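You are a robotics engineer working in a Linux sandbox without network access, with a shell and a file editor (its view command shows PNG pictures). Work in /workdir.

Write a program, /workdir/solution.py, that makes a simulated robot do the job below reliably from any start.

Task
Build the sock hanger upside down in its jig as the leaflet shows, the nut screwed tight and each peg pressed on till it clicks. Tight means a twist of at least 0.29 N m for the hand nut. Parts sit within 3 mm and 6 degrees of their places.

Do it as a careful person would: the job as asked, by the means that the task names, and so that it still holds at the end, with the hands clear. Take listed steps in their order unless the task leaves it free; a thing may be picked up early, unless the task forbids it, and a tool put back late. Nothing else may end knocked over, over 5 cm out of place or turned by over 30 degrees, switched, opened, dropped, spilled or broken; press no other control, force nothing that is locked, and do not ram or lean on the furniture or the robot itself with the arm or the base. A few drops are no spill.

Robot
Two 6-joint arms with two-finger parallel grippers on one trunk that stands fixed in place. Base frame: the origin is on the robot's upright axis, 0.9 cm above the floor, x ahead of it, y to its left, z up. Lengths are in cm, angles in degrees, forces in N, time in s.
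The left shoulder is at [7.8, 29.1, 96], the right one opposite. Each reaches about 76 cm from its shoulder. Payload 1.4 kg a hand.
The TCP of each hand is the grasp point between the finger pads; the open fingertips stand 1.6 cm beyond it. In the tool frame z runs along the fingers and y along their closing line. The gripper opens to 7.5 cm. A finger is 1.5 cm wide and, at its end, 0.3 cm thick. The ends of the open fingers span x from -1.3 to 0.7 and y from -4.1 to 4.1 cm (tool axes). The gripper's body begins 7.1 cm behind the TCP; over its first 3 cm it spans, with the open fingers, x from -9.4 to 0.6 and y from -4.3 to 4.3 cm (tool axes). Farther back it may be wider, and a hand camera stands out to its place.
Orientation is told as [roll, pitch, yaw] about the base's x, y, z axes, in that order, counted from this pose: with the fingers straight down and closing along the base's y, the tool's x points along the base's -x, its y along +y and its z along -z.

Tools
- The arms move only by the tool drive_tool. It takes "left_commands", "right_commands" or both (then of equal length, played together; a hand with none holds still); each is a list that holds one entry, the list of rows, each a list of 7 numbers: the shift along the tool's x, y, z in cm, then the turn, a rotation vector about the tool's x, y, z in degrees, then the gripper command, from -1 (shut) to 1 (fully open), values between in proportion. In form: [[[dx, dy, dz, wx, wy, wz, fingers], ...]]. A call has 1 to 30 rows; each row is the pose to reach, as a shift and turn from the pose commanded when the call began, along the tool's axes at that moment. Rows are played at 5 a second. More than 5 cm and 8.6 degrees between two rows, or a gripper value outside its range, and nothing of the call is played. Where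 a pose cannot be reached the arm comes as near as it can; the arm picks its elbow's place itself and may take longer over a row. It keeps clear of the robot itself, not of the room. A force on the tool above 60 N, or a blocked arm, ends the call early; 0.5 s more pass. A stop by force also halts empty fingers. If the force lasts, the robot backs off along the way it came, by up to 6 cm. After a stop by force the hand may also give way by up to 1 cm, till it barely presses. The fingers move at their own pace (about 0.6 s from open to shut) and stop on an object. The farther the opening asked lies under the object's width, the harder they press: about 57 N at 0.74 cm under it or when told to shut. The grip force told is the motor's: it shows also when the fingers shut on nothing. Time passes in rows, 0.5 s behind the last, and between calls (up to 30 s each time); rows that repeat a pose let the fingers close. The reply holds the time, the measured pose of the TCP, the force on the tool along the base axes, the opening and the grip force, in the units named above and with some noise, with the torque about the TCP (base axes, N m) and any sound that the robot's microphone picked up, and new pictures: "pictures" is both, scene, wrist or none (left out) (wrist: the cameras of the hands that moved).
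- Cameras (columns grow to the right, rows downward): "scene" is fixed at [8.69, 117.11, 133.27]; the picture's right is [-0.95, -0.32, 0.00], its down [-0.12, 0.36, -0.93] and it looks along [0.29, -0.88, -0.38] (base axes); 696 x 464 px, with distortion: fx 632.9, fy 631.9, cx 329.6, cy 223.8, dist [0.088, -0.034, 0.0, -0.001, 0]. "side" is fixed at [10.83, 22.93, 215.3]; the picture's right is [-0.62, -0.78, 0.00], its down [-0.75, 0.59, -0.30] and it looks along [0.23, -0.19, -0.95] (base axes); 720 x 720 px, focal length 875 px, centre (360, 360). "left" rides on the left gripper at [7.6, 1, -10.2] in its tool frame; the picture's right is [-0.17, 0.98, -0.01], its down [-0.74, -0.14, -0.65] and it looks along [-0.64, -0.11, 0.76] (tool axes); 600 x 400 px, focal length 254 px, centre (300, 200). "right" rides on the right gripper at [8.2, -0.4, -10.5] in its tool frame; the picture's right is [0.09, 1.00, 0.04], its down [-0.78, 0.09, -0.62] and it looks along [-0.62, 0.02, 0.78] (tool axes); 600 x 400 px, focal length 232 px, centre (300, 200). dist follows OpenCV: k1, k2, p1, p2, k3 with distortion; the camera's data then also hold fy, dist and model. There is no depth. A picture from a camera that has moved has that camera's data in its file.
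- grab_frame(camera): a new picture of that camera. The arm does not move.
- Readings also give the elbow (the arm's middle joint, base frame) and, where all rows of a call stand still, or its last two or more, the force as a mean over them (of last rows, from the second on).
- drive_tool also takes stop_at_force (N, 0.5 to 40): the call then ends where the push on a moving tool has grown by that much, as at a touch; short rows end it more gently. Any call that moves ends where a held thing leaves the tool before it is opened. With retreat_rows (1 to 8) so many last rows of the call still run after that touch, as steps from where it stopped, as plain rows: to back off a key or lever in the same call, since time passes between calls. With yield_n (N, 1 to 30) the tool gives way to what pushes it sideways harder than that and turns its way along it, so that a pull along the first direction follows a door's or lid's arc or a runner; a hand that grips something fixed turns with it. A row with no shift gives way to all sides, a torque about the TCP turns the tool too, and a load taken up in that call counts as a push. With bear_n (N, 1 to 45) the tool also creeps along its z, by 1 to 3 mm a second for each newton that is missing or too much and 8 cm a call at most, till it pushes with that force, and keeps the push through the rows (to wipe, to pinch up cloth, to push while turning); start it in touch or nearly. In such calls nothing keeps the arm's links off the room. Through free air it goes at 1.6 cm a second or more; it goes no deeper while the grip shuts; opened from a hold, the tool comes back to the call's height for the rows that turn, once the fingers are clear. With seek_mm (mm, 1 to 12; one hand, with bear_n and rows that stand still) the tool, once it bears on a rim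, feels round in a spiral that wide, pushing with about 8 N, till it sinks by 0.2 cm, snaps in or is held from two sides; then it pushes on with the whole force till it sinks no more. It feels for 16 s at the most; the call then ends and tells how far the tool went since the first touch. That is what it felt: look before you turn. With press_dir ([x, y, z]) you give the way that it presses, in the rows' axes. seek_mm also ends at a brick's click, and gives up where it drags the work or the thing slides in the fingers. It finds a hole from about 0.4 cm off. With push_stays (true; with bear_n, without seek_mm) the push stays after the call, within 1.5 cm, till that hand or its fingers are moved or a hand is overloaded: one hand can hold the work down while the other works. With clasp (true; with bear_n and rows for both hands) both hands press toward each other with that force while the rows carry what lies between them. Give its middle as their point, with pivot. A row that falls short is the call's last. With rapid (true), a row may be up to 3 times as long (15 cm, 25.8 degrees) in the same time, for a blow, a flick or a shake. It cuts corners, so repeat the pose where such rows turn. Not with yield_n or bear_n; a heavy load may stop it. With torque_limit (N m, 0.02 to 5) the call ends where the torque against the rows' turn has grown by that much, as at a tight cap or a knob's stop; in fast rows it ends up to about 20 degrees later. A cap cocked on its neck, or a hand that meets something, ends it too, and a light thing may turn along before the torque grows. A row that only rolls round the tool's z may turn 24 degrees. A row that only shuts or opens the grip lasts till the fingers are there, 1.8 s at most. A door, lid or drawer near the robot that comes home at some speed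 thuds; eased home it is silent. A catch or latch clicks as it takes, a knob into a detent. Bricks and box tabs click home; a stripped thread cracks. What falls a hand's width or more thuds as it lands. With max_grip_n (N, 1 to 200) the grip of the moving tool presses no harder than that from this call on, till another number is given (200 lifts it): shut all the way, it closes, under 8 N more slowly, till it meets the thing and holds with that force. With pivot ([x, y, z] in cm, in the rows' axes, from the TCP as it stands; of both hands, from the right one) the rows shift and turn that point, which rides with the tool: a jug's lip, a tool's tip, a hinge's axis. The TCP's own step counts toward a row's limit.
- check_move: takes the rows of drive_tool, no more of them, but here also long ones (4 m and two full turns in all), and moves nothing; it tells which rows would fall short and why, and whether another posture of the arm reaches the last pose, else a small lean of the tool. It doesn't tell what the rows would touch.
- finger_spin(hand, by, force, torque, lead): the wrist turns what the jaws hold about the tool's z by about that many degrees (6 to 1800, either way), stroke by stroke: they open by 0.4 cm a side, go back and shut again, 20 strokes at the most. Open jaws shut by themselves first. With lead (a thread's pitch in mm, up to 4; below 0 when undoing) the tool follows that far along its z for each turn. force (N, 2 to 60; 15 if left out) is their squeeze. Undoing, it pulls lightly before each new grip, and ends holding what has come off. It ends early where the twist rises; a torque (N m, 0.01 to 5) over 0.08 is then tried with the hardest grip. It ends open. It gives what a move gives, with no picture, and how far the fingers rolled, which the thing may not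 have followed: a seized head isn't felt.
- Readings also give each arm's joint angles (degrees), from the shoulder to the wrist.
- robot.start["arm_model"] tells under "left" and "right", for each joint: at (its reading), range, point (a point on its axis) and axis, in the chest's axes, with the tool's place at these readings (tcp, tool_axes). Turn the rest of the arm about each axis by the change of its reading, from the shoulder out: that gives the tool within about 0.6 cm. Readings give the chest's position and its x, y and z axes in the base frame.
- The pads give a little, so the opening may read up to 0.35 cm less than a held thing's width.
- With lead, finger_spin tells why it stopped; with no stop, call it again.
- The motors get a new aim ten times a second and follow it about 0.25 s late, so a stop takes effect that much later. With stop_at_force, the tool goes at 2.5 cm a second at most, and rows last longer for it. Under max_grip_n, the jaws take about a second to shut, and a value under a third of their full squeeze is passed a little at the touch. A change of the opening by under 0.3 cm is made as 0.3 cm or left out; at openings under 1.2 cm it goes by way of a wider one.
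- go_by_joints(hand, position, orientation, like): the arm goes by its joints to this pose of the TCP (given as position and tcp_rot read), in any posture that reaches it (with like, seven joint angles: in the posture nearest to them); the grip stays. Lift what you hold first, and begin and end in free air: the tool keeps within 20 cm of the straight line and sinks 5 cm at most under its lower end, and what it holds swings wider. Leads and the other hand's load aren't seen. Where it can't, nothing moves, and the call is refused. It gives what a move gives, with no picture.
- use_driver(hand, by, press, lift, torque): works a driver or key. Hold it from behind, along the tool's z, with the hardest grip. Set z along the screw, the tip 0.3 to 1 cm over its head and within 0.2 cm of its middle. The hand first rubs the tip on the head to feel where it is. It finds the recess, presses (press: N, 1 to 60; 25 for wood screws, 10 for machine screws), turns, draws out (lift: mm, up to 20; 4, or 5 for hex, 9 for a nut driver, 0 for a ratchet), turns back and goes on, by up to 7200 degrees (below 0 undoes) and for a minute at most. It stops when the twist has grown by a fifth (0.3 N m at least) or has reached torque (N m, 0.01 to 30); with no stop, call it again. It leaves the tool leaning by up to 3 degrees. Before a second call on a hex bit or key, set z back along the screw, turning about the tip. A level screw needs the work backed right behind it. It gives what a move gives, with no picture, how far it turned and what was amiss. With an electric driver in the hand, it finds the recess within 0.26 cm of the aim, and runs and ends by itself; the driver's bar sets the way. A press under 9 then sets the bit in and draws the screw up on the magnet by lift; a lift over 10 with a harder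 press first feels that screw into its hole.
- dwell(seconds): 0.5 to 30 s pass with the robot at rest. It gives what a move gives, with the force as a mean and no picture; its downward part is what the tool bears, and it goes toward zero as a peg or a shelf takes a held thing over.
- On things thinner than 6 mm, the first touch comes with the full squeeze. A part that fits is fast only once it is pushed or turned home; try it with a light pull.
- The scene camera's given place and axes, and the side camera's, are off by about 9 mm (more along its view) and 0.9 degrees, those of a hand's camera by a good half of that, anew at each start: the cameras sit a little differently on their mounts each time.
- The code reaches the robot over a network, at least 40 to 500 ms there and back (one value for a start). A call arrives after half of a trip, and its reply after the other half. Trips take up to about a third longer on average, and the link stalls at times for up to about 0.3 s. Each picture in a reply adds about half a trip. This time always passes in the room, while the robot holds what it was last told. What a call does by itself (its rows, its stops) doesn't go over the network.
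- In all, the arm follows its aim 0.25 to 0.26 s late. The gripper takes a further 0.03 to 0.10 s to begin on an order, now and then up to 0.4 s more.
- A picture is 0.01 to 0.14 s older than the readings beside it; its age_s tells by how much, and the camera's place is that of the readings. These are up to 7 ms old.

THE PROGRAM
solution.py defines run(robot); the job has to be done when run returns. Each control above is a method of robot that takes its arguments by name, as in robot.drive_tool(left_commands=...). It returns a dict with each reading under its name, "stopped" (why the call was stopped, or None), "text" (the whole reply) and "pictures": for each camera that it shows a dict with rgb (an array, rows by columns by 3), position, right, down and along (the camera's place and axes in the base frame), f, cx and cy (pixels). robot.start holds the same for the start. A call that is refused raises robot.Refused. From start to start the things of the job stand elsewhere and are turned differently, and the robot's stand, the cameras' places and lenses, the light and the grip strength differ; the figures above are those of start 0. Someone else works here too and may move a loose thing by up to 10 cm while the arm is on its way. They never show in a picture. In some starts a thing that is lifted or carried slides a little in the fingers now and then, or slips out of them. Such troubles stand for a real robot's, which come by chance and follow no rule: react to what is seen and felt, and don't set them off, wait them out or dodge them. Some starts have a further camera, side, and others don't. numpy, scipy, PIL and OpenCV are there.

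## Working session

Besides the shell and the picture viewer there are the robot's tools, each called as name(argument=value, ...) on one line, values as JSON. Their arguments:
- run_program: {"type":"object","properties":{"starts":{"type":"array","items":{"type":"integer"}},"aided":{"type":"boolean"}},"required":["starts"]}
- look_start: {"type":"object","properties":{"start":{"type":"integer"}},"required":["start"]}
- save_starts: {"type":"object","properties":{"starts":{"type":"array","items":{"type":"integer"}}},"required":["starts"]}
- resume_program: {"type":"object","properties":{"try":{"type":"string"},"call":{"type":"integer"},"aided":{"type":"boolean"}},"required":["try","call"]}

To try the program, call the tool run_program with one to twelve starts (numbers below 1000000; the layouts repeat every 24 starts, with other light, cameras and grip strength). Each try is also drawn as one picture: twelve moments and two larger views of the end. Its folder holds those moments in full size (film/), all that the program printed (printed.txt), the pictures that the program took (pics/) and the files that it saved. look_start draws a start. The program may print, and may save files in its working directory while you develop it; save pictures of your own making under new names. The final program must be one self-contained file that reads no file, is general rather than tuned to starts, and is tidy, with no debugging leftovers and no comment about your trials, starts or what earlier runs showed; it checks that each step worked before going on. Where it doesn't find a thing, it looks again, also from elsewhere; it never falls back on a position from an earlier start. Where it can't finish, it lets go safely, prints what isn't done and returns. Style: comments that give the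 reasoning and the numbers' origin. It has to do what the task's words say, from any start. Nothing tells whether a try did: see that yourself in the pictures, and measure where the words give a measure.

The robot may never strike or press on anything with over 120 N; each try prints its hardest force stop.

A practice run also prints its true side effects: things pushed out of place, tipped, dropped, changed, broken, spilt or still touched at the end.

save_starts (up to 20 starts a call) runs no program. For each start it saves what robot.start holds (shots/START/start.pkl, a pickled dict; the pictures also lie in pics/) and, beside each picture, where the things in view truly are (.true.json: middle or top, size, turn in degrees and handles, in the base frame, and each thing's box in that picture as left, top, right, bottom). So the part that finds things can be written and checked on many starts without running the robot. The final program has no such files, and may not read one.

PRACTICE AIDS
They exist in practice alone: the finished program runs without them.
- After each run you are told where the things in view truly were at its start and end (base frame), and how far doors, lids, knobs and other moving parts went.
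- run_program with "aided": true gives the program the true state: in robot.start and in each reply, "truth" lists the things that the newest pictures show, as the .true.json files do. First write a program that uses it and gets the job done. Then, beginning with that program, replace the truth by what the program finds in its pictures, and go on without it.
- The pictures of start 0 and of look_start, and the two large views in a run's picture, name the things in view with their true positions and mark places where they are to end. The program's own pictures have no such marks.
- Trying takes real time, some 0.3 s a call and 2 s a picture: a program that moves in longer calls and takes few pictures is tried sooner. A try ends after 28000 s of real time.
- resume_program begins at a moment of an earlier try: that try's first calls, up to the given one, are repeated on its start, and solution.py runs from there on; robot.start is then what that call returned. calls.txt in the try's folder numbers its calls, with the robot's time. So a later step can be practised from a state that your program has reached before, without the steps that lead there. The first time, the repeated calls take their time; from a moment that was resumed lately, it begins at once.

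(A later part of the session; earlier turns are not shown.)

```bash
cd /workdir && cat src/30_vision.py src/35_estimator.py
```

```text
# ---------------------------------------------------------------------------
# Pictures and colours
# ---------------------------------------------------------------------------

# Hue (degrees), its spread between lightings, and saturation of each material after white balance.
COLOURS = {"teal": (174, 24, 0.58), "blue": (219, 17, 0.6), "yellow": (52, 10, 0.72),
           "red": (2, 15, 0.72), "orange": (25, 12, 0.68), "wood": (31, 16, 0.46)}


def hsv(rgb):
    """Hue in degrees, saturation (damped in the dark, where it is mostly grain) and value."""
    hue, saturation, value = cv2.split(cv2.cvtColor(rgb, cv2.COLOR_RGB2HSV))
    return hue, saturation * value / (value + 6), value


def hue_gap(a, b):
    return (a - b + 180) % 360 - 180


def likeness(rgb, material, tint=None):
    """How much each pixel looks like a material, 0 to 1; tint is its hue and saturation, once seen."""
    hue, saturation, value = hsv(rgb)
    if material == "dark":
        return ramp(value, 150, 40) * ramp(saturation, 0.6, 0.3)
    if material == "white":
        return ramp(value, 70, 220) * ramp(saturation, 0.35, 0.12)
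    mean, spread, full = COLOURS[material]
    if tint is not None:
        mean, spread, full = tint[0], 0.7 * spread, tint[1]
    return ramp(np.abs(hue_gap(hue, mean)), 1.9 * spread, 0.8 * spread) * ramp(saturation, 0.35 * full, 0.85 * full)


class Picture:
    """A hand camera's picture, white-balanced. Its camera looks along its z; x is right and y down."""

    def __init__(self, data, gains):
        rgb = np.ascontiguousarray(data["rgb"])
        self.focal = np.array([data["f"], data.get("fy", data["f"])], float)
        self.centre = np.array([data["cx"], data["cy"]]) - 0.5  # pixel middles lie at whole numbers here
        if np.any(data.get("dist", 0)):
            matrix = np.array([[self.focal[0], 0, self.centre[0]], [0, self.focal[1], self.centre[1]], [0, 0, 1]])
            rgb = cv2.undistort(rgb, matrix, np.asarray(data["dist"], float))
        self.rgb = rgb.astype(np.float32) * np.float32(gains)
        self.size = np.array(rgb.shape[1::-1])
        self.pose = np.eye(4)  # set by the estimator

    def project(self, points):
        """Pixels and depths of points in the room."""
        local = apply(inverse(self.pose), points)
        return local[..., :2] / np.maximum(local[..., 2:], 0.5) * self.focal + self.centre, local[..., 2]

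    def contains(self, points, border=3):
        pixels, depth = self.project(points)
        return (depth > 2) & (pixels > border).all(-1) & (pixels < self.size - 1 - border).all(-1)

    def on_level(self, pixels, height):
        """Where the rays through pixels meet a level plane."""
        flat = (np.asarray(pixels, float) - self.centre) / self.focal
        rays = np.concatenate([flat, np.ones_like(flat[..., :1])], -1) @ self.pose[:3, :3].T
        return self.pose[:3, 3] + rays * (height - self.pose[2, 3]) / np.minimum(rays[..., 2:], -0.02)

    def sample(self, pixels):
        """Colours at a two-dimensional array of pixels."""
        return cv2.remap(self.rgb, pixels.astype(np.float32), None, cv2.INTER_LINEAR, borderMode=cv2.BORDER_REPLICATE)

    def mask(self, things, scale, grow=0):
        """The pixels that things cover."""
        out = np.zeros(self.rgb.shape[:2], np.uint8)
        for thing in things:
            frame, size = thing.pose, scale if thing.scales else 1.0
            for corners in thing.shape.corners:
                pixels, depth = self.project(apply(frame, corners * size))
                if depth.max() > 2:
                    hull = cv2.convexHull(np.round(np.clip(pixels, -9000, 9000) * 8).astype(np.int32))
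                    cv2.fillConvexPoly(out, hull, 1, shift=3)
        return (cv2.dilate(out, np.ones((2 * grow + 1,) * 2, np.uint8)) if grow else out) > 0


def white_balance(rgb):
    """Channel gains that make the commonest pale colour, the table's grey, neutral."""
    pixels = cv2.blur(rgb, (5, 5))[::4, ::4].reshape(-1, 3).astype(float)
    pixels = pixels[(pixels.min(1) > 30) & (pixels.max(1) < 245)]
    cast = np.log(pixels) - np.log(pixels).mean(1, keepdims=True)
    centre = np.zeros(3)
    for radius in (0.3, 0.2, 0.12, 0.08, 0.06, 0.06):
        near = norm(cast - centre) < radius
        if near.any():
            centre = np.median(cast[near], 0)
    return np.exp(-centre)


# ---------------------------------------------------------------------------
# Things, and fitting their edges in a picture
# ---------------------------------------------------------------------------

class Thing:
    """A shape with a pose: in the room, or in the tool's frame while a hand holds it."""

    def __init__(self, kind, shape, material, frame, holder=None, scales=True):
        self.kind, self.shape, self.material = kind, shape, material
        self.frame, self.holder, self.scales = frame, holder, scales
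        self.slot = None  # its rows in the estimator
        self.tints = {}  # its colour as each camera sees it
        self.mounted = False

    @property
    def pose(self):
        return self.frame if self.holder is None else self.holder.pose @ self.frame

    @property
    def position(self):
        return self.pose[:3, 3]


class Fit:
    """A thing's model pulled onto the edges in a picture.

    The unknowns are seven: shift, turn and change of size, with the covariance prior. The result is
    their best value (change), the picture's own evidence on them (information, pull), and the share
    of the expected outline that was really found (support).
    """

    STEP = 0.5  # pixels between the samples across an edge

    def __init__(self, picture, thing, scale, prior, others, tint):
        self.picture, self.thing, self.tint = picture, thing, tint
        self.start, self.size = thing.pose, scale if thing.scales else 1.0
        self.others = [(other.shape, inverse(other.pose), scale if other.scales else 1.0) for other in others]
        self.stiffness = np.linalg.inv(prior + 1e-9 * np.eye(7))
        self.change = np.zeros(7)
        self.support = self.outline = self.surprise = self.shown = 0.0
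        if not self.choose_edges(False):
            return
        slopes = self.edge_geometry()[2]
        doubt = np.sqrt(np.median(((slopes @ prior) * slopes).sum(1)))
        if doubt > 1.2:
            self.slide(min(3 * doubt + 1, 30))
        for reach in (6, 4, 3, 2, 1.5) if doubt > 1.2 else (3.5, 2, 1.5):
            if not self.choose_edges(reach <= 2):
                self.support = 0.0
                return
            self.settle(reach)
        self.surprise = math.sqrt(self.change @ self.stiffness @ self.change)

    @property
    def pose(self):
        return nudged(self.start, self.change[:3], self.change[3:6])

    def choose_edges(self, with_folds):
        """Pick the edge samples that the camera sees; tells whether there are enough of them."""
        shape, frame, size, picture = self.thing.shape, self.pose, self.size + self.change[6], self.picture
        camera = picture.pose[:3, 3]
        eye = apply(inverse(frame), camera) / size
        sight = unit(eye - shape.points)
        facing_a, facing_b = (shape.face_a * sight).sum(1), (shape.face_b * sight).sum(1)
        outer = (facing_a > 0) != (facing_b > 0)
        inner = (np.minimum(facing_a, facing_b) > 0.2) & (shape.is_sharp | shape.is_rim) & with_folds
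        chosen = np.flatnonzero(outer | inner)
        whole = shape.lengths[outer].sum()
        chosen = chosen[picture.contains(apply(frame, shape.points[chosen] * size))]
        points, outer = shape.points[chosen], outer[chosen]
        across = np.cross(shape.tangents[chosen], sight[chosen])
        pixel = norm(eye - points) / picture.focal[0]
        spans = shape.lengths[chosen] * norm(across) / pixel
        across = unit(across)
        across *= np.where(((shape.face_a + shape.face_b)[chosen] * across).sum(1) < 0, -1, 1)[:, None]
        beside = across * 1.5 * pixel[:, None]
        seen = ~shape.hides(eye, points + 0.2 * beside * outer[:, None])
        # An outline with more of the same thing behind it is only a fold, without a change of colour.
        border = outer & ~shape.hides(eye, eye + 3 * (points + beside - eye))
        whole -= shape.lengths[chosen][outer & ~(seen & border)].sum()
        seen &= border | with_folds
        probes = apply(frame, np.vstack([points + beside, points - beside]) * size)
        probes += 0.25 * unit(camera - probes)  # what the thing rests on doesn't hide it
        for other, into, other_size in self.others:
            covered = other.hides(apply(into, camera) / other_size, apply(into, probes) / other_size)
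            seen &= ~covered.reshape(2, -1).any(0)
        self.points, self.across, self.border = points[seen], across[seen], border[seen]
        self.tangents, self.spans = shape.tangents[chosen][seen], np.minimum(spans[seen], 12)
        self.outline = self.spans[self.border].sum()
        self.shown = shape.lengths[chosen][seen & border].sum() / max(whole, 1e-6)
        return self.border.sum() >= 8 and self.outline > 15

    def edge_geometry(self):
        """The samples' pixels, outward normals, and motion along those per unit of each unknown."""
        picture, frame = self.picture, self.pose
        levers = self.points @ frame[:3, :3].T * (self.size + self.change[6])
        world = frame[:3, 3] + levers
        pixels, depth = picture.project(world)
        along = picture.project(world + 0.01 * self.tangents @ frame[:3, :3].T)[0] - pixels
        outward = picture.project(world + 0.01 * self.across @ frame[:3, :3].T)[0] - pixels
        normals = unit(along[:, ::-1] * (1, -1))
        normals *= np.where((normals * outward).sum(1) < 0, -1, 1)[:, None]
        local = np.column_stack([normals * picture.focal, -(normals * (pixels - picture.centre)).sum(1)])
        by_shift = local / depth[:, None] @ picture.pose[:3, :3].T
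        by_size = (by_shift * levers).sum(1) / self.size
        return pixels, normals, np.column_stack([by_shift, np.cross(levers, by_shift) * RAD, by_size])

    def edge_scores(self, pixels, normals, reach):
        """Along each normal: offsets, the contrast there, and how much it looks like this thing's edge."""
        pad = 4
        count = int(reach / self.STEP) + pad
        offsets = np.arange(-count, count + 1) * self.STEP
        lines = pixels[:, None] + offsets[:, None] * normals[:, None]
        aside = normals[:, None, ::-1] * (0.8, -0.8)
        colours = sum(self.picture.sample(lines + k * aside) for k in (-1, 0, 1)) / 3
        contrast = norm(colours[:, pad + 1:1 - pad] - colours[:, pad - 1:-1 - pad])
        like = likeness(colours, self.thing.material, self.tint)
        inside, outside = like[:, :-2 * pad], like[:, 2 * pad:]
        fitting = np.where(self.border[:, None], ramp(inside - outside, 0.05, 0.5), np.maximum(inside, outside))
        return offsets[pad:-pad], contrast, fitting * contrast / (contrast + 12)

    def slide(self, reach):
        """Try every shift in the picture's plane: the way out of a poor first guess."""
        pixels, normals, slopes = self.edge_geometry()
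        offsets, _, scores = self.edge_scores(pixels, normals, reach + 1)
        scores = ndimage.gaussian_filter1d(ndimage.maximum_filter1d(scores, 3, 1), 1.5, 1)
        grid = np.arange(-int(reach), int(reach) + 1)
        shifts = np.array(list(itertools.product(grid, grid)))
        shifts = shifts[norm(shifts) <= reach]
        columns = np.round((shifts @ normals.T - offsets[0]) / self.STEP).astype(int)
        totals = scores[np.arange(len(normals)), columns] @ self.spans * (1 - 0.2 * (norm(shifts) / reach)**2)
        wanted = normals @ shifts[totals.argmax()]
        self.change = np.linalg.solve(slopes.T @ slopes / len(slopes) + self.stiffness, slopes.T @ wanted / len(slopes))

    def settle(self, reach):
        """Find the best edge within reach of each sample and move the model there, ignoring strays."""
        pixels, normals, slopes = self.edge_geometry()
        offsets, contrast, scores = self.edge_scores(pixels, normals, reach + 1.5)
        rows = np.arange(len(pixels))[:, None]
        peaks = contrast >= ndimage.maximum_filter1d(contrast, 3, 1)
        merit = scores * peaks * (np.abs(offsets) <= reach) * (1 - 0.4 * (offsets / reach)**2)
        best = np.clip(merit.argmax(1), 3, len(offsets) - 4)[:, None]
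        window = best + np.arange(-3, 4)
        mass = np.maximum(contrast[rows, window] - 0.6 * contrast[rows, best], 1e-6)
        misses = (mass * offsets[window]).sum(1) / mass.sum(1)
        found = ramp(merit[rows, best][:, 0], 0.08, 0.35)
        # Neighbouring samples err alike, so an edge counts once in 5 pixels, at 0.45 pixels of scatter.
        weights = found * self.spans / 5 / 0.45**2 * np.where(self.border, 1.0, 0.5)
        weights *= min(1, 600 / self.spans.sum())
        # Three further unknowns take up what no pose explains: blur that fattens the outline, and a shift.
        design = np.column_stack([slopes, self.border, normals])
        wanted = misses + slopes @ self.change
        loose = np.diag([0.0] * 7 + [1 / 0.25**2, 1 / 0.12**2, 1 / 0.12**2])
        held = loose + np.pad(self.stiffness, (0, 3))
        left = misses
        for width in (reach, 0.6 * reach, 0.4 * reach):
            trust = weights / (1 + (left / width)**2)**2
            normal, right = design.T @ (design * trust[:, None]), design.T @ (trust * wanted)
            solution = np.linalg.solve(normal + held, right)
            left = wanted - design @ solution
        self.change = solution[:7]
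        share = normal[:7, 7:] @ np.linalg.inv((normal + loose)[7:, 7:])
        self.information, self.pull = normal[:7, :7] - share @ normal[7:, :7], right[:7] - share @ right[7:]
        hits = (found > 0.4) & (np.abs(left) < 1.0)
        self.support = self.spans[self.border & hits].sum() / self.outline
        self.inside = (pixels - 2.5 * normals)[self.border & hits]
        self.dbg = (pixels, normals, misses, left, found, trust, hits)  #DBG
        self.dbg2 = (wanted, design)  #DBG


# ---------------------------------------------------------------------------
# The estimator: one Kalman filter over the errors of both arms and their
# cameras, the kit's size, and the pose of every thing. Each picture improves
# all of them, so the arms calibrate themselves while they work.
# ---------------------------------------------------------------------------

class ArmModel:
    """Where an arm's tool and camera truly are, given its motors' readings."""

    MOUNT, CAMERA, JOINTS, STRAY = slice(0, 6), slice(6, 12), slice(12, 34), slice(28, 34)
    # Standard deviations, after the robot's description and a calibration of its arms.
    DEVIATIONS = np.array([0.4, 0.4, 0.4, 0.6, 0.6, 0.3,  # the mount's shift and tilt
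                           0.5, 0.5, 0.5, 0.45, 0.45, 0.45,  # the camera's shift and turn on its bracket
                           0.5, 0.6, 0.8, 1.5, 1.5, 1.5,  # the joints' zeros
                           0.3, 0.3, 0.4, 0.3,  # the sag of shoulder, elbow and two wrist joints
                           0.07, 0.04, 0.04, 0.07, 0.07, 0.07,  # the gears' play, apart from its usual size
                           0.11, 0.07, 0.07, 0.14, 0.15, 0.13])  # what strays anew with each move
    USUAL_PLAY = np.array([0.15, 0.03, 0.03, 0.06, 0.12, 0.08])

    def __init__(self, side, camera_on_tool, slot):
        self.side, self.bracket, self.slot = side, camera_on_tool, slot
        self.errors = np.concatenate([np.zeros(22), self.USUAL_PLAY, np.zeros(6)])
        self.joints = np.zeros(6)
        self.lag = np.zeros(6)  # at which end of its play each gear stands, -1 to 1
        self.refresh()

    @staticmethod
    def terms(joints, lag, stray=np.ones(6)):
        """How the joints' errors add to their angles. Links sag by how far they stand out from the upright."""
        _, shoulder, elbow, pitch, swivel, _ = joints * RAD
        hand = shoulder + elbow + pitch
        sag = np.diag([0, math.sin(shoulder), math.cos(shoulder + elbow), math.tanh(2.5 * math.cos(hand)),
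                       math.tanh(3 * math.sin(hand) * math.sin(swivel)), 0])
        return np.hstack([np.eye(6), sag[:, 1:5], -np.diag(lag), np.diag(stray)])

    def refresh(self):
        shift, spin = self.errors[self.MOUNT].reshape(2, 3)
        self.mount = nudged(pose(MOUNT[self.side]), shift, spin) @ pose(-MOUNT[self.side])
        self.links = self.joints + self.terms(self.joints, self.lag) @ self.errors[self.JOINTS]
        self.pose = self.mount @ chain(self.side, self.links)[0]
        self.camera_on_tool = nudged(self.bracket, *self.errors[self.CAMERA].reshape(2, 3))
        self.camera = self.pose @ self.camera_on_tool

    def links_for(self, tools):
        """The true joint angles that put the tool at a pose."""
        return solve_joints(self.side, inverse(self.mount) @ tools)

    def joints_for(self, links):
        """The motor angles that take the joints from where they are to these true angles."""
        step = links - self.links
        lag = np.where(np.abs(step) > 0.05, np.sign(step), self.lag)
        return links - self.terms(links, lag, np.exp(-np.abs(step) / 3)) @ self.errors[self.JOINTS]


def carried(point, pivot):
    """Shift and turn at point that follow from a shift and a turn at pivot."""
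    out = np.eye(6)
    out[:3, 3:] = -skew(point - pivot) * RAD
    return out


class Estimator:
    def __init__(self):
        self.scale = 1.0
        self.covariance = np.array([[0.04**2]])  # sizes differ "by some percent"
        self.arms, self.things = [], []

    def grow(self, deviations):
        first = len(self.covariance)
        self.covariance = np.pad(self.covariance, (0, len(deviations)))
        slot = np.arange(first, first + len(deviations))
        self.covariance[slot, slot] = np.square(deviations)
        return slot

    def restart(self, slot, deviations):
        self.covariance[slot, :] = self.covariance[:, slot] = 0
        self.covariance[slot, slot] = np.square(deviations)

    def add_arm(self, side, camera_on_tool):
        self.arms.append(ArmModel(side, camera_on_tool, self.grow(ArmModel.DEVIATIONS)))
        return self.arms[-1]

    def arm_moved(self, arm, joints):
        """New readings: the stray errors are forgotten by how far the joints went or turned back."""
        step = joints - arm.joints
        lag = np.clip(arm.lag + step / 0.17, -1, 1)
        kept = np.exp(-np.abs(step) / 3 - np.abs(lag - arm.lag) / 4 - np.abs(step).max() / 20)
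        slot = arm.slot[arm.STRAY]
        self.covariance[slot, :] *= kept[:, None]
        self.covariance[:, slot] *= kept
        self.covariance[slot, slot] += (1 - kept**2) * arm.DEVIATIONS[arm.STRAY]**2
        arm.errors[arm.STRAY] *= kept
        arm.joints, arm.lag = joints, lag
        arm.refresh()

    def put(self, thing, deviations, on=None):
        """Enter a thing anew, with this doubt of its pose on top of the doubt of what it rests on."""
        if thing.slot is None:
            thing.slot = self.grow(deviations)
        if thing not in self.things:
            self.things.append(thing)
        self.restart(thing.slot, np.zeros(6))
        if on is not None:
            link = np.zeros((6, len(self.covariance)))
            link[:, on.slot] = carried(thing.position, on.position)
            link[:3, 0] = (thing.position - on.position) / self.scale * (1 if thing.mounted else Z)
            shared = link @ self.covariance
            self.covariance[thing.slot, :], self.covariance[:, thing.slot] = shared, shared.T
            self.covariance[np.ix_(thing.slot, thing.slot)] = shared @ link.T
        self.loosen(thing, deviations)

    def loosen(self, thing, deviations):
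        self.covariance[thing.slot, thing.slot] += np.square(deviations)

    def link(self, arm, thing):
        """How the errors of the state show as a thing's shift, turn and size before an arm's camera."""
        out = np.zeros((7, len(self.covariance)))
        at, tool = thing.position, np.kron(np.eye(2), arm.pose[:3, :3])
        out[6, 0] = thing.scales
        out[:6, arm.slot[arm.CAMERA]] = -carried(at, arm.camera[:3, 3]) @ tool
        if thing.slot is not None:
            out[:6, thing.slot] = np.eye(6) if thing.holder is None else np.kron(np.eye(2), thing.holder.pose[:3, :3])
        for model, sign in ((arm, -1), (thing.holder, 1)):
            if model is not None:
                by_joint = jacobian(model.side, model.joints, at) @ model.terms(model.joints, model.lag)
                out[:6, model.slot[model.MOUNT]] += sign * carried(at, MOUNT[model.side])
                out[:6, model.slot[model.JOINTS]] += sign * by_joint
        return out

    def fit(self, arm, picture, thing, others, slack=np.zeros(6)):
        """Fit a thing without believing the result yet; slack widens the search."""
        picture.pose = arm.camera
        link = self.link(arm, thing)
        prior = link @ self.covariance @ link.T + np.diag(np.append(np.square(slack), 0))
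        eye, sizes = picture.pose[:3, 3], {True: self.scale, False: 1.0}
        middle = apply(thing.pose, thing.shape.middle * sizes[thing.scales]) - eye
        near = []
        for other in others:
            offset = apply(other.pose, other.shape.middle * sizes[other.scales]) - eye
            foot = middle * np.clip(offset @ middle / (middle @ middle), 0, 1)
            if other is not thing and norm(offset - foot) < 1.1 * (other.shape.radius + thing.shape.radius) + 1:
                near.append(other)
        return Fit(picture, thing, self.scale, prior, near, thing.tints.get(arm.side))

    def believe(self, arm, fit):
        """The Kalman update with a fit's evidence, in information form."""
        thing, link = fit.thing, self.link(arm, fit.thing)
        shared = self.covariance @ link.T
        gain = shared @ np.linalg.inv(np.eye(7) + fit.information @ link @ shared)
        change = gain @ fit.pull
        self.covariance -= gain @ fit.information @ shared.T
        self.covariance = (self.covariance + self.covariance.T) / 2
        self.scale += change[0]
        for model in self.arms:
            model.errors += change[model.slot]
            model.refresh()
        for other in self.things:
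            other.frame = nudged(other.frame, change[other.slot[:3]], change[other.slot[3:]])
        fit.picture.pose = arm.camera
        if thing.material in COLOURS and len(fit.inside) > 10:
            hue, saturation, _ = hsv(fit.picture.sample(fit.inside[None]))
            usual = COLOURS[thing.material][0]
            seen = np.array([usual + np.median(hue_gap(hue, usual)), np.median(saturation)])
            thing.tints[arm.side] = 0.7 * thing.tints.get(arm.side, seen) + 0.3 * seen
```

```bash
cd /workdir && cat src/40_hand.py src/50_cell.py src/60_plan.py
```

```text
# ---------------------------------------------------------------------------
# A hand: its motion, its readings and the room that it takes up
# ---------------------------------------------------------------------------

class Setback(Exception):
    """A step did not work; the job looks again and tries anew."""


def tool_reading(reply, side):
    axes = Rotation.from_euler("xyz", reply[side + "_tcp_rot"], degrees=True).as_matrix()
    return pose(reply[side + "_position"], axes @ DOWN)


def finger_points():
    """Points on the +y finger, each with the room it wants: little at the tip, which the camera guides."""
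    out = []
    for z in (1.58, 1.15, 0.6, 0.0, -0.6, -1.3, -2.2, -3.1, -4.0, -5.3, -6.3):
        far = np.interp(z, (-5.3, -4.0, -1.06, 1.58), (-9.4, -5.6, -2.93, -0.7))
        inner, outer = (np.interp(z, (-5.0, -1.06, 1.58), ys) for ys in ((0.33, 0.07, 0.0), (2.4, 0.75, 0.28)))
        room = np.interp(z, (-5.3, 0.0, 1.58), (0.7, 0.3, 0.22))
        out += [(x, y, z, room) for x in np.linspace(far, 0.55, 3 if z > 1 else 5 if z > -1 else 8) for y in (inner, outer)]
    return np.array(out)


def body_points(camera):
    """The same for the gripper's body, its motor, and the camera on its rod; round parts count as balls."""
    palm = [(x, y, z, 0.8) for x in np.linspace(-9.4, 0.6, 8) for y in np.linspace(-4.3, 4.3, 7) for z in (-7.1, -9.3)]
    motor = [(x, y, z, 1.0) for z in range(-20, -9, 2) for x, y, _ in circle(3.0, 0, -4.4, sides=10)]
    middle = camera[:3, 3] - camera[:3, 2]
    cube = [(*(middle + camera[:3, :3] @ corner), 1.2) for corner in itertools.product((-1.2, 0, 1.2), repeat=3)]
    rod = [(x, middle[1], middle[2], 1.8) for x in np.linspace(0, middle[0], 6)]
    return np.array(palm + motor + cube + rod)


class Hand:
    OPEN = 7.5
    # Measured on the robot: a joint trails its command by about this much before friction lets it
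    # move, downward and upward, and this is its stiffness in N cm per degree.
    LEAD = np.array([[-0.4, -1.6, -1.3, -1.4, -1.0, -0.95], [0.35, 1.3, 1.15, 1.2, 1.05, 0.9]])
    STIFFNESS = np.array([80, 80, 80, 10, 10, 10]) * 100 * RAD
    FINGER_POINTS = finger_points()

    def __init__(self, robot, side, estimator):
        self.robot, self.side, self.estimator = robot, side, estimator
        view = robot.start["pictures"][side]
        u, _, v = np.linalg.svd(np.transpose([view["right"], view["down"], view["along"]]))
        self.model = estimator.add_arm(side, inverse(tool_reading(robot.start, side)) @ pose(view["position"], u @ v))
        self.gains = white_balance(view["rgb"])
        self.fingers = [Thing("finger", shape, "dark", pose(), self.model, False) for shape in FINGERS]
        self.palm = Thing("palm", PALM, "dark", pose(), self.model, False)
        self.body = body_points(self.model.bracket)
        self.park = np.array([60 if side == "left" else -60, -15, 15, 80, 0, 0.0])  # folded, out to its side
        self.lead, self.held, self.opening, self.strayed = self.LEAD.copy(), None, self.OPEN, False
        self.read(robot.start)
        self.aim = self.model.joints.copy()

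    def read(self, reply):
        self.reply, self.gap = reply, reply[self.side + "_finger_gap"]
        self.estimator.arm_moved(self.model, solve_joints(self.side, tool_reading(reply, self.side)))
        for finger, sign in zip(self.fingers, (1, -1)):
            finger.frame = pose(Y * sign * self.gap / 2)
        log_call(self, reply)  #DBG

    def points(self, links, gap):
        """The tool's pose at these joint angles, points on the hand and forearm, and the room each wants."""
        tool, pivots, axes = chain(self.side, links)
        finger = self.FINGER_POINTS + (0, gap / 2, 0, 0)
        local = np.vstack([finger, finger * (1, -1, 1, 1), self.body])
        balls = np.vstack([pivots[4], pivots[4] + 5 * axes[4], np.linspace(pivots[2], pivots[3], 5)])
        skin = (balls[:, None] + 4 * np.vstack([np.eye(3), -np.eye(3)])).reshape(-1, 3)
        points = apply(self.model.mount, np.vstack([apply(tool, local[:, :3]), skin]))
        return self.model.mount @ tool, points, np.append(local[:, 3], np.full(len(skin), 1.5))

    def play(self, aims, opening=None, picture=False, pace=1.0, **options):
        """Command a series of motor angles, in rows short enough for the robot."""
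        self.opening = self.opening if opening is None else min(opening, self.OPEN)
        steps = []
        for last, aim in zip([self.aim, *aims], aims):
            for count in itertools.count(1):
                between = np.linspace(last, aim, count + 1)
                tools = [chain(self.side, joints)[0] for joints in between]
                moves = [inverse(a) @ b for a, b in zip(tools, tools[1:])]
                if all(norm(m[:3, 3]) < 4.7 * pace and np.trace(m) > 2 + 2 * math.cos(7.8 * pace * RAD) for m in moves):
                    break
            steps += zip(between[1:], tools[1:])
        while steps:
            start, rows = inverse(chain(self.side, self.aim)[0]), []
            while steps and len(rows) < 30 and (not rows or norm(rows[-1][3:6]) < 100):
                self.aim, tool = steps.pop(0)
                move = start @ tool
                rows.append([float(value) for value in (*move[:3, 3], *turn_of(move[:3, :3]), 2 * self.opening / self.OPEN - 1)])
            if picture and not steps:
                options["pictures"] = "wrist"
            self.read(self.robot.drive_tool(**{self.side + "_commands": [rows]}, **options))
            if self.reply["stopped"] or "out of reach" in self.reply["text"]:
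                self.aim, self.strayed = self.model.joints.copy(), True
                raise Setback(f"the {self.side} arm stopped: {self.reply['stopped'] or 'out of reach'}")

    def resync(self):
        """After a stop the commanded pose is unknown; an absolute move to where the hand is makes it known."""
        if self.strayed:
            self.aim, self.strayed = self.model.joints.copy(), False
            self.read(self.robot.go_by_joints(hand=self.side, position=self.reply[self.side + "_position"],
                                              orientation=self.reply[self.side + "_tcp_rot"]))

    def follow(self, path, share=1.0, **options):
        """Take the joints along a path of true angles, leading each by what its friction holds back."""
        before = last = self.model.joints
        lead, aims = self.aim - before, []
        for links in path:
            joints = self.model.joints_for(links)
            step = joints - last
            # A joint that is to rest gets half its lead, so that the motors' noise doesn't shift it.
            lead = np.where(np.abs(step) > 0.05, share * np.where(step > 0, self.lead[1], self.lead[0]), lead / 2)
            if not aims:
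                aims.append(last + 0.8 * lead)
            aims.append(joints + lead)
            last = joints
        aims = list(np.clip(aims, JOINT_MIN - (0, 0, 4, 0, 0, 0), JOINT_MAX - 0.3))
        final = np.abs(aims[-1] - aims[-2]).max()
        if final > 3:  # slow down at the end, or the arm would coast past
            aims.insert(-1, aims[-1] + (aims[-2] - aims[-1]) / final)
        self.play(aims, **options)
        went = self.model.joints - before
        for joint in np.flatnonzero((went * np.sign(step) > 0.25) & (np.abs(step) > 0.25)):
            way = int(step[joint] > 0)
            usual = self.LEAD[way, joint]
            seen = np.clip((self.aim - self.model.joints)[joint], usual - 0.7, usual + 0.7)
            self.lead[way, joint] += 0.3 * (seen - self.lead[way, joint])

    def move(self, tool, **options):
        """Move the tool straight to a pose."""
        start = self.model.pose
        shift, spin = tool[:3, 3] - start[:3, 3], turn_of(tool[:3, :3] @ start[:3, :3].T)
        count = int(max(norm(shift) / 2.5, norm(spin) / 7)) + 1
        self.follow([self.model.links_for(nudged(start, shift * k / count, spin * k / count))
                     for k in range(1, count + 1)], **options)

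    def settle(self, tool, point=Z, within=0.07, tries=3):
        """Correct by the readings till a point of the tool is where the pose puts it; height counts half."""
        for _ in range(tries):
            if norm((apply(tool, point) - apply(self.model.pose, point)) * (1, 1, 0.5)) < within:
                break
            self.move(tool, share=0.9)

    def push_offset(self, point, force):
        """How far beyond their angles the joints must be commanded to press with a force at a point."""
        return jacobian(self.side, self.model.links, point)[:3].T @ force / RAD / self.STIFFNESS

    def grip(self, opening, picture=False):
        rows = 1 + int(abs(opening - self.gap) / 2.5)
        self.play([self.aim] * rows, opening, picture)

    def picture(self):
        data = self.reply["pictures"].get(self.side) or self.robot.grab_frame(camera=self.side)["pictures"][self.side]
        picture = Picture(data, self.gains)
        picture.pose = self.model.camera
        return picture


# ---------------------------------------------------------------------------
# The workplace: what stands where, keeping that up to date, and moving in it
# ---------------------------------------------------------------------------

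PARTS = ("arm", "disc", "nut", "peg")


def crowding(room):
    """The cost of passing a thing with this share of the wanted room."""
    return math.inf if room < 0.4 else max(0.0, 1 / room**2 - 0.25)


class Workplace:
    def __init__(self, robot):
        self.estimator = Estimator()
        self.things = self.estimator.things
        self.hands = [Hand(robot, side, self.estimator) for side in ("left", "right")]
        self.shelf = Thing("shelf", SHELF, "dark", pose(), scales=False)
        self.jig = self.hub = None

    @property
    def scale(self):
        return self.estimator.scale

    @property
    def table(self):
        return self.jig.position[2]

    def other(self, hand):
        return self.hands[hand is self.hands[0]]

    def screens(self):
        """All that can hide a thing from a camera."""
        return self.things + [self.shelf] + [piece for hand in self.hands for piece in (*hand.fingers, hand.palm)]

    def fit(self, hand, picture, thing, slack=np.zeros(6)):
        fit = self.estimator.fit(hand.model, picture, thing, self.screens(), slack)
        log_fit(hand, picture, fit)  #DBG
        return fit

    def track(self, hand, picture, thing):
        """Fit a known thing and believe the fit if it is sound; tells whether it was."""
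        fit = self.fit(hand, picture, thing)
        sound = fit.support > 0.6 and fit.outline > 50 and fit.shown > 0.2 and fit.surprise < 6
        if sound:
            self.estimator.believe(hand.model, fit)
        return sound

    def look(self, hand, things):
        picture = hand.picture()
        return [self.track(hand, picture, thing) for thing in things]

    def calibrate(self, hand):
        """Find a camera's place on its bracket from the fingers, seen wide open and nearly shut."""
        prior = self.estimator.covariance.copy()
        picture = hand.picture()
        for _ in range(3):  # the first rounds only bring the guess near enough for the last to be linear
            self.estimator.covariance = prior.copy()
            for finger in hand.fingers:
                self.track(hand, picture, finger)
        hand.grip(2.0, picture=True)
        self.look(hand, hand.fingers)

    def cost_at(self, hand, links, gap, obstacles, load=None):
        """How tight a posture is among the obstacles; load is a part and its pose in the tool."""
        if joint_room(links) < 0:
            return math.inf
        tool, points, room = hand.points(links, gap)
        if load is not None:
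            cloud = apply(tool @ load[1], CLOUDS[load[0].kind] * self.scale)
            points, room = np.vstack([points, cloud]), np.append(room, np.full(len(cloud), 0.4))
        cost = crowding(((points[:, 2] - self.table) / room).min())
        for thing in obstacles:
            size = self.scale if thing.scales else 1.0
            extra = {"leaflet": 1.5, "shelf": 1.5, "palm": 10.0}.get(thing.kind, 0.0)  # these are known less well
            local = apply(inverse(thing.pose), points) / size
            near = norm(local - thing.shape.middle) < thing.shape.radius + 2 * room + extra
            if near.any() and cost < math.inf:
                gaps = thing.shape.distances(local[near], 4 + extra) * size - extra
                loose = thing.kind in PARTS and not thing.mounted
                # A loose part may be brushed, though not trodden on.
                cost += min(crowding((gaps / room[near]).min()), 7 - 40 * min(gaps.min(), 0) if loose else math.inf)
        return cost

    def obstacles(self, hand, but=None):
        return [thing for thing in self.things if thing.holder is None and thing is not but] + [
            self.shelf, self.other(hand).palm]

    def route(self, hand, goal, gap):
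        """A path of joint angles from where the hand is to the goal: as low as is clear of everything."""
        obstacles, start = self.obstacles(hand), hand.model.links
        load = hand.held and (hand.held, hand.held.frame)
        inside = JOINT_MIN + 3, JOINT_MAX - 3

        def cost(links):
            return self.cost_at(hand, np.clip(links, JOINT_MIN, JOINT_MAX), gap, obstacles, load)

        def raised(links, height, back):
            tool = chain(hand.side, links)[0]
            inward = unit((MOUNT[hand.side] - tool[:3, 3]) * (1, 1, 0))
            shift = Z * max(0, self.table + height - tool[2, 3]) + back * inward
            return np.clip(solve_joints(hand.side, nudged(tool, shift)), *inside)

        ends = max(min(cost(start), 20), cost(goal))
        best = None
        for back, height in itertools.product((0, 5, -5), (0, 10, 14, 18, 22, 27)):
            path = [start, raised(start, height, back), raised(goal, height, back), goal]
            worst = 0.0
            for leg, allowed in ((1, 0.0), (0, ends), (2, ends)):
                a, b = path[leg:leg + 2]
                count = int((np.abs(b - a) / (2, 2, 3, 4, 5, 8)).max()) + 1
                for links in np.linspace(a, b, count + 1):
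                    worst = max(worst, cost(links) - allowed)
                    if best and worst >= best[0] or worst == math.inf:
                        break
            if worst < (best[0] if best else math.inf):
                best = worst, path[1:]
                if worst < 0.01:
                    break
        if best is None:
            raise Setback(f"no clear way for the {hand.side} arm")
        return [links for links, last in zip(best[1], [start] + best[1]) if np.abs(links - last).max() > 0.01]

    def travel(self, hand, goal, opening=None, picture=False):
        """Take a hand to these joint angles, after the other one has made room."""
        other = self.other(hand)
        if goal is not hand.park and np.abs(other.model.links - other.park).max() > 6:
            self.travel(other, other.park)
        hand.resync()
        path = self.route(hand, goal, hand.gap if opening is None else max(opening, hand.gap))
        hand.follow(path or [goal], opening=opening, picture=picture)


# ---------------------------------------------------------------------------
# Planning. The arms reach far only with the fingers leaning outward, and a
# lying peg has to end upright, so one grip often can't take a part to its
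# seat. Then the part is laid on a free spot and gripped anew, by either hand.
# ---------------------------------------------------------------------------

PAD = np.array([(x, 0, z) for z in np.arange(-0.5, 1.6, 0.1) for x in np.arange(0.5, -0.7 + 0.845 * (z - 1.58), -0.1)])
SPARE = 1.3  # the fingers open this much wider than a part
# A lying peg's level frame (x toward its jaws, z up) in its own, where x is the side that is up.
LYING = pose(axes=np.array([Z, -Y, X]).T)


class Grasp:
    """A tool pose in a part's frame, with the pads' patch between two heights centred on x."""

    def __init__(self, x, low, high, yaw, tilt, width, cost, final=True, frame=np.eye(4)):
        axes = tool_axes(yaw, tilt)
        pad = PAD @ axes.T
        lift = low - pad[:, 2].min() + 0.08
        middle = pad[pad[:, 2] + lift < high].mean(0)
        self.tool = frame @ pose((x - middle[0], -middle[1], lift), axes)
        self.width, self.final = width, final
        self.cost = cost + 0.4 * ((tilt - 10) / 40)**2
        self.label = (x, low, yaw, tilt)  #DBG


def grasps_for(kind):
    tilts = (-32, -24, -12, 0, 12, 24, 34, 44)
    if kind == "arm":
        body = [Grasp(x, 0.22, ARM_HEIGHT, yaw, tilt, 2 * ARM_HALF_WIDTH, cost + 0.3 * (yaw != 0), abs(x) < 3)
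                for x, cost in ((-2.4, 0), (0.6, 0.7), (-4.2, 1.5), (3.6, 1.5)) for yaw in (0, 180) for tilt in tilts]
        return body + [Grasp(ARM_STUDS["yellow"], ARM_HEIGHT + 0.15, ARM_HEIGHT + STUD_HEIGHT, yaw, tilt, 2 * STUD_RADIUS, 6, False)
                       for yaw in (-120, -90, -60, 60, 90, 120) for tilt in (20, 32, 44)]
    if kind == "peg":
        across = [Grasp(x, low, 0.6, yaw, tilt, 2 * PEG_RADIUS, cost, low < -0.3 and x > 2.5, LYING)
                  for x, low, cost in ((2.85, -0.47, 0), (3.7, -0.42, 1.0), (0.8, -0.55, 2.0), (2.6, 0.15, 6.0))
                  for yaw in (0, 180) for tilt in tilts + (-38, 48)]
        return across + [Grasp(PEG_LENGTH / 2, -0.32, 0.4, yaw, tilt, PEG_LENGTH, 3, False, LYING)
                         for yaw in (90, -90) for tilt in (0, 20, 34, 44)]
    width, high = (2 * DISC_RADIUS, DISC_HEIGHT) if kind == "disc" else (2 * NUT_RADIUS, 1.3)
    return [Grasp(0, 0.2 if kind == "disc" else 0.3, high, 0, tilt, width, 0) for tilt in tilts]


GRASPS = {kind: grasps_for(kind) for kind in PARTS}


def all_round(frame, step=15):
    return [frame @ pose(axes=turn(Z * yaw)) for yaw in range(0, 360, step)]


def bearings(part):
    """The frames that a loose part's grasps may refer to: any for a round part; a peg's roll is left out."""
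    if part.kind == "peg":
        along = part.pose[:3, 2]
        level = unit(np.cross(along, Z))
        return [pose(part.position, np.array([np.cross(level, along), level, along]).T)]
    return [part.pose] if part.kind == "arm" else all_round(part.pose)


class Leg:
    """One carry: a hand grips a part and takes it to a seat, or to a spot on the table if seat is None."""

    def __init__(self, cost, hand, part, bearing, grasp, end, seat):
        self.cost, self.hand, self.part, self.bearing = cost, hand, part, bearing
        self.grasp, self.end, self.seat = grasp, end, seat


class Planner:
    REGRIP = 4.0  # the cost of laying a part down on the way

    def __init__(self, place):
        self.place = place

    def spots(self, part, start):
        """Poses on the bare table, inside the ground that the kit was found on, with their costs."""
        place, scale = self.place, self.place.scale
        free = np.zeros((240, 240), np.uint8)  # a map in centimetres with the robot in its middle
        cv2.fillConvexPoly(free, cv2.convexHull(np.int32(place.ground + 120.5)), 1)
        free = cv2.dilate(free, np.ones((3, 3), np.uint8))
        for thing in place.things:
            if thing is not part:
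                for corners in thing.shape.corners:
                    cv2.fillConvexPoly(free, cv2.convexHull(np.int32(apply(thing.pose, corners * scale)[:, :2] + 120.5)), 0)
        free = cv2.distanceTransform(free, cv2.DIST_L2, 5)
        rest = {"peg": turn(Y * 3) @ LYING[:3, :3].T}.get(part.kind, np.eye(3))
        cloud = CLOUDS[part.kind] * scale
        grid = np.array(list(itertools.product(range(20, 70, 4), range(-68, 69, 4))))
        frames, costs = [], []
        for yaw in range(0, 360, 30):
            axes = turn(Z * yaw) @ rest
            points = cloud @ axes.T
            origins = grid - points[:, :2].mean(0)
            cells = np.int32(origins[:, None] + points[:, :2] + 120.5)
            for origin, room in zip(origins, free[cells[..., 1], cells[..., 0]].min(1)):
                if room > 1.9:
                    frames.append(pose((*origin, place.table - points[:, 2].min()), axes))
                    costs.append(4 / min(room, 7))
        return frames, costs

    def cost_of(self, hand, tool, width, obstacles, rises):
        """The cost of coming down on a pose from above and shutting the fingers there."""
        worst = 0.0
        for rise, gap in [(0, width + SPARE), (0, width)] + [(rise, width + SPARE) for rise in rises]:
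            links = hand.model.links_for(nudged(tool, Z * rise))
            if joint_room(hand.model.joints_for(links)) < 2:
                return math.inf
            worst = max(worst, self.place.cost_at(hand, links, min(gap, hand.OPEN), obstacles))
            if worst == math.inf:
                break
        return worst

    def plan(self, part, seats, relays, ghosts=(), direct=True):
        """The first leg of the cheapest way to one of the seats, or None.

        Costs start as reach alone; the costly check for room is made only for what lies on the best way so far.
        """
        place = self.place
        starts = bearings(part)
        goals = [(seat, frame) for seat in seats
                 for frame in ([seat.pose(place.scale)] if part.kind == "arm" else all_round(seat.pose(place.scale)))]
        spots, spot_costs = self.spots(part, starts[0]) if relays else ([], [])
        frames = np.array(starts + [frame for _, frame in goals] + spots)
        is_start, is_goal = np.arange(len(starts)), len(starts) + np.arange(len(goals))
        is_spot = np.arange(is_goal[-1] + 1, len(frames))
        grasps = GRASPS[part.kind]
        grips = list(itertools.product(place.hands, grasps))
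        tools = frames[:, None] @ np.array([grasp.tool for grasp in grasps])
        links = np.concatenate([hand.model.links_for(tools) for hand in place.hands], 1)
        room = joint_room(links)
        costs = np.where(room < 2, np.inf, 6 / np.clip(room, 2, 25) + 1.5 * ramp(np.abs(links[..., 4]), 45, 80))
        costs += [grasp.cost / 2 for _, grasp in grips]
        costs[is_goal] += np.array([[seat.cost] for seat, _ in goals]) + [0 if grasp.final else np.inf for _, grasp in grips]
        costs[is_spot] += np.reshape(spot_costs, (-1, 1))
        unchecked = np.ones(costs.shape, bool)
        for count in range(600):
            # The longer the search, the more it favours what it has checked already.
            way = self.cheapest(costs + unchecked * (0.5 + 0.04 * count), is_start, is_goal, is_spot, direct)
            if way is None:
                return None
            fresh = [step for step in way if unchecked[step]]
            if not fresh:
                (start, grip), (end, _) = way[:2]
                hand, grasp = grips[grip]
                total = sum(costs[step] for step in way) + self.REGRIP * (len(way) / 2 - 1)
                seat = goals[end - len(starts)][0] if len(way) == 2 else None
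                self.way = [(grips[g][0].side[0], grips[g][1].label, frames[f][:2, 3].round(), round(float(costs[f, g]), 1)) for f, g in way]  #DBG
                return Leg(total, hand, part, start, grasp, frames[end] @ grasp.tool, seat)
            for frame, grip in fresh:
                hand, grasp = grips[grip]
                obstacles = place.obstacles(hand, part) + ([] if frame in is_goal else list(ghosts))
                rises = (1.6,) if frame in is_goal else (1.5, 3.5)
                costs[frame, grip] += self.cost_of(hand, frames[frame] @ grasp.tool, grasp.width * place.scale, obstacles, rises)
                unchecked[frame, grip] = False
        return None

    def cheapest(self, costs, starts, goals, spots, direct):
        """The cheapest chain of (frame, grip) pairs from a start to a goal, with up to three regrips."""
        grips = np.arange(costs.shape[1])
        first, last = starts[costs[starts].argmin(0)], goals[costs[goals].argmin(0)]
        to_go, stages, best, way = costs[last, grips], [], math.inf, None
        for regrips in range(4 if len(spots) else 1):
            if regrips:
                onward = costs[spots] + to_go
                via = costs[spots] + onward.min(1)[:, None] + self.REGRIP
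                to_go = via.min(0)
                stages.insert(0, (via.argmin(0), onward.argmin(1)))
            totals = costs[first, grips] + to_go
            if totals.min() < best and (regrips or direct):
                best, grip = totals.min(), totals.argmin()
                way = [(first[grip], grip)]
                for spot_of, grip_of in stages:
                    spot = spot_of[grip]
                    way += [(spots[spot], grip), (spots[spot], grip_of[spot])]
                    grip = grip_of[spot]
                way.append((last[grip], grip))
        return way


class Seat:
    """A part's place on the thing that carries it."""

    def __init__(self, kind, material, base, frame, cost=0.0):
        self.kind, self.material, self.base, self.frame, self.cost = kind, material, base, frame, cost
        self.part = None

    def pose(self, scale):
        return self.base.pose @ pose(self.frame[:3, 3] * scale, self.frame[:3, :3])
```

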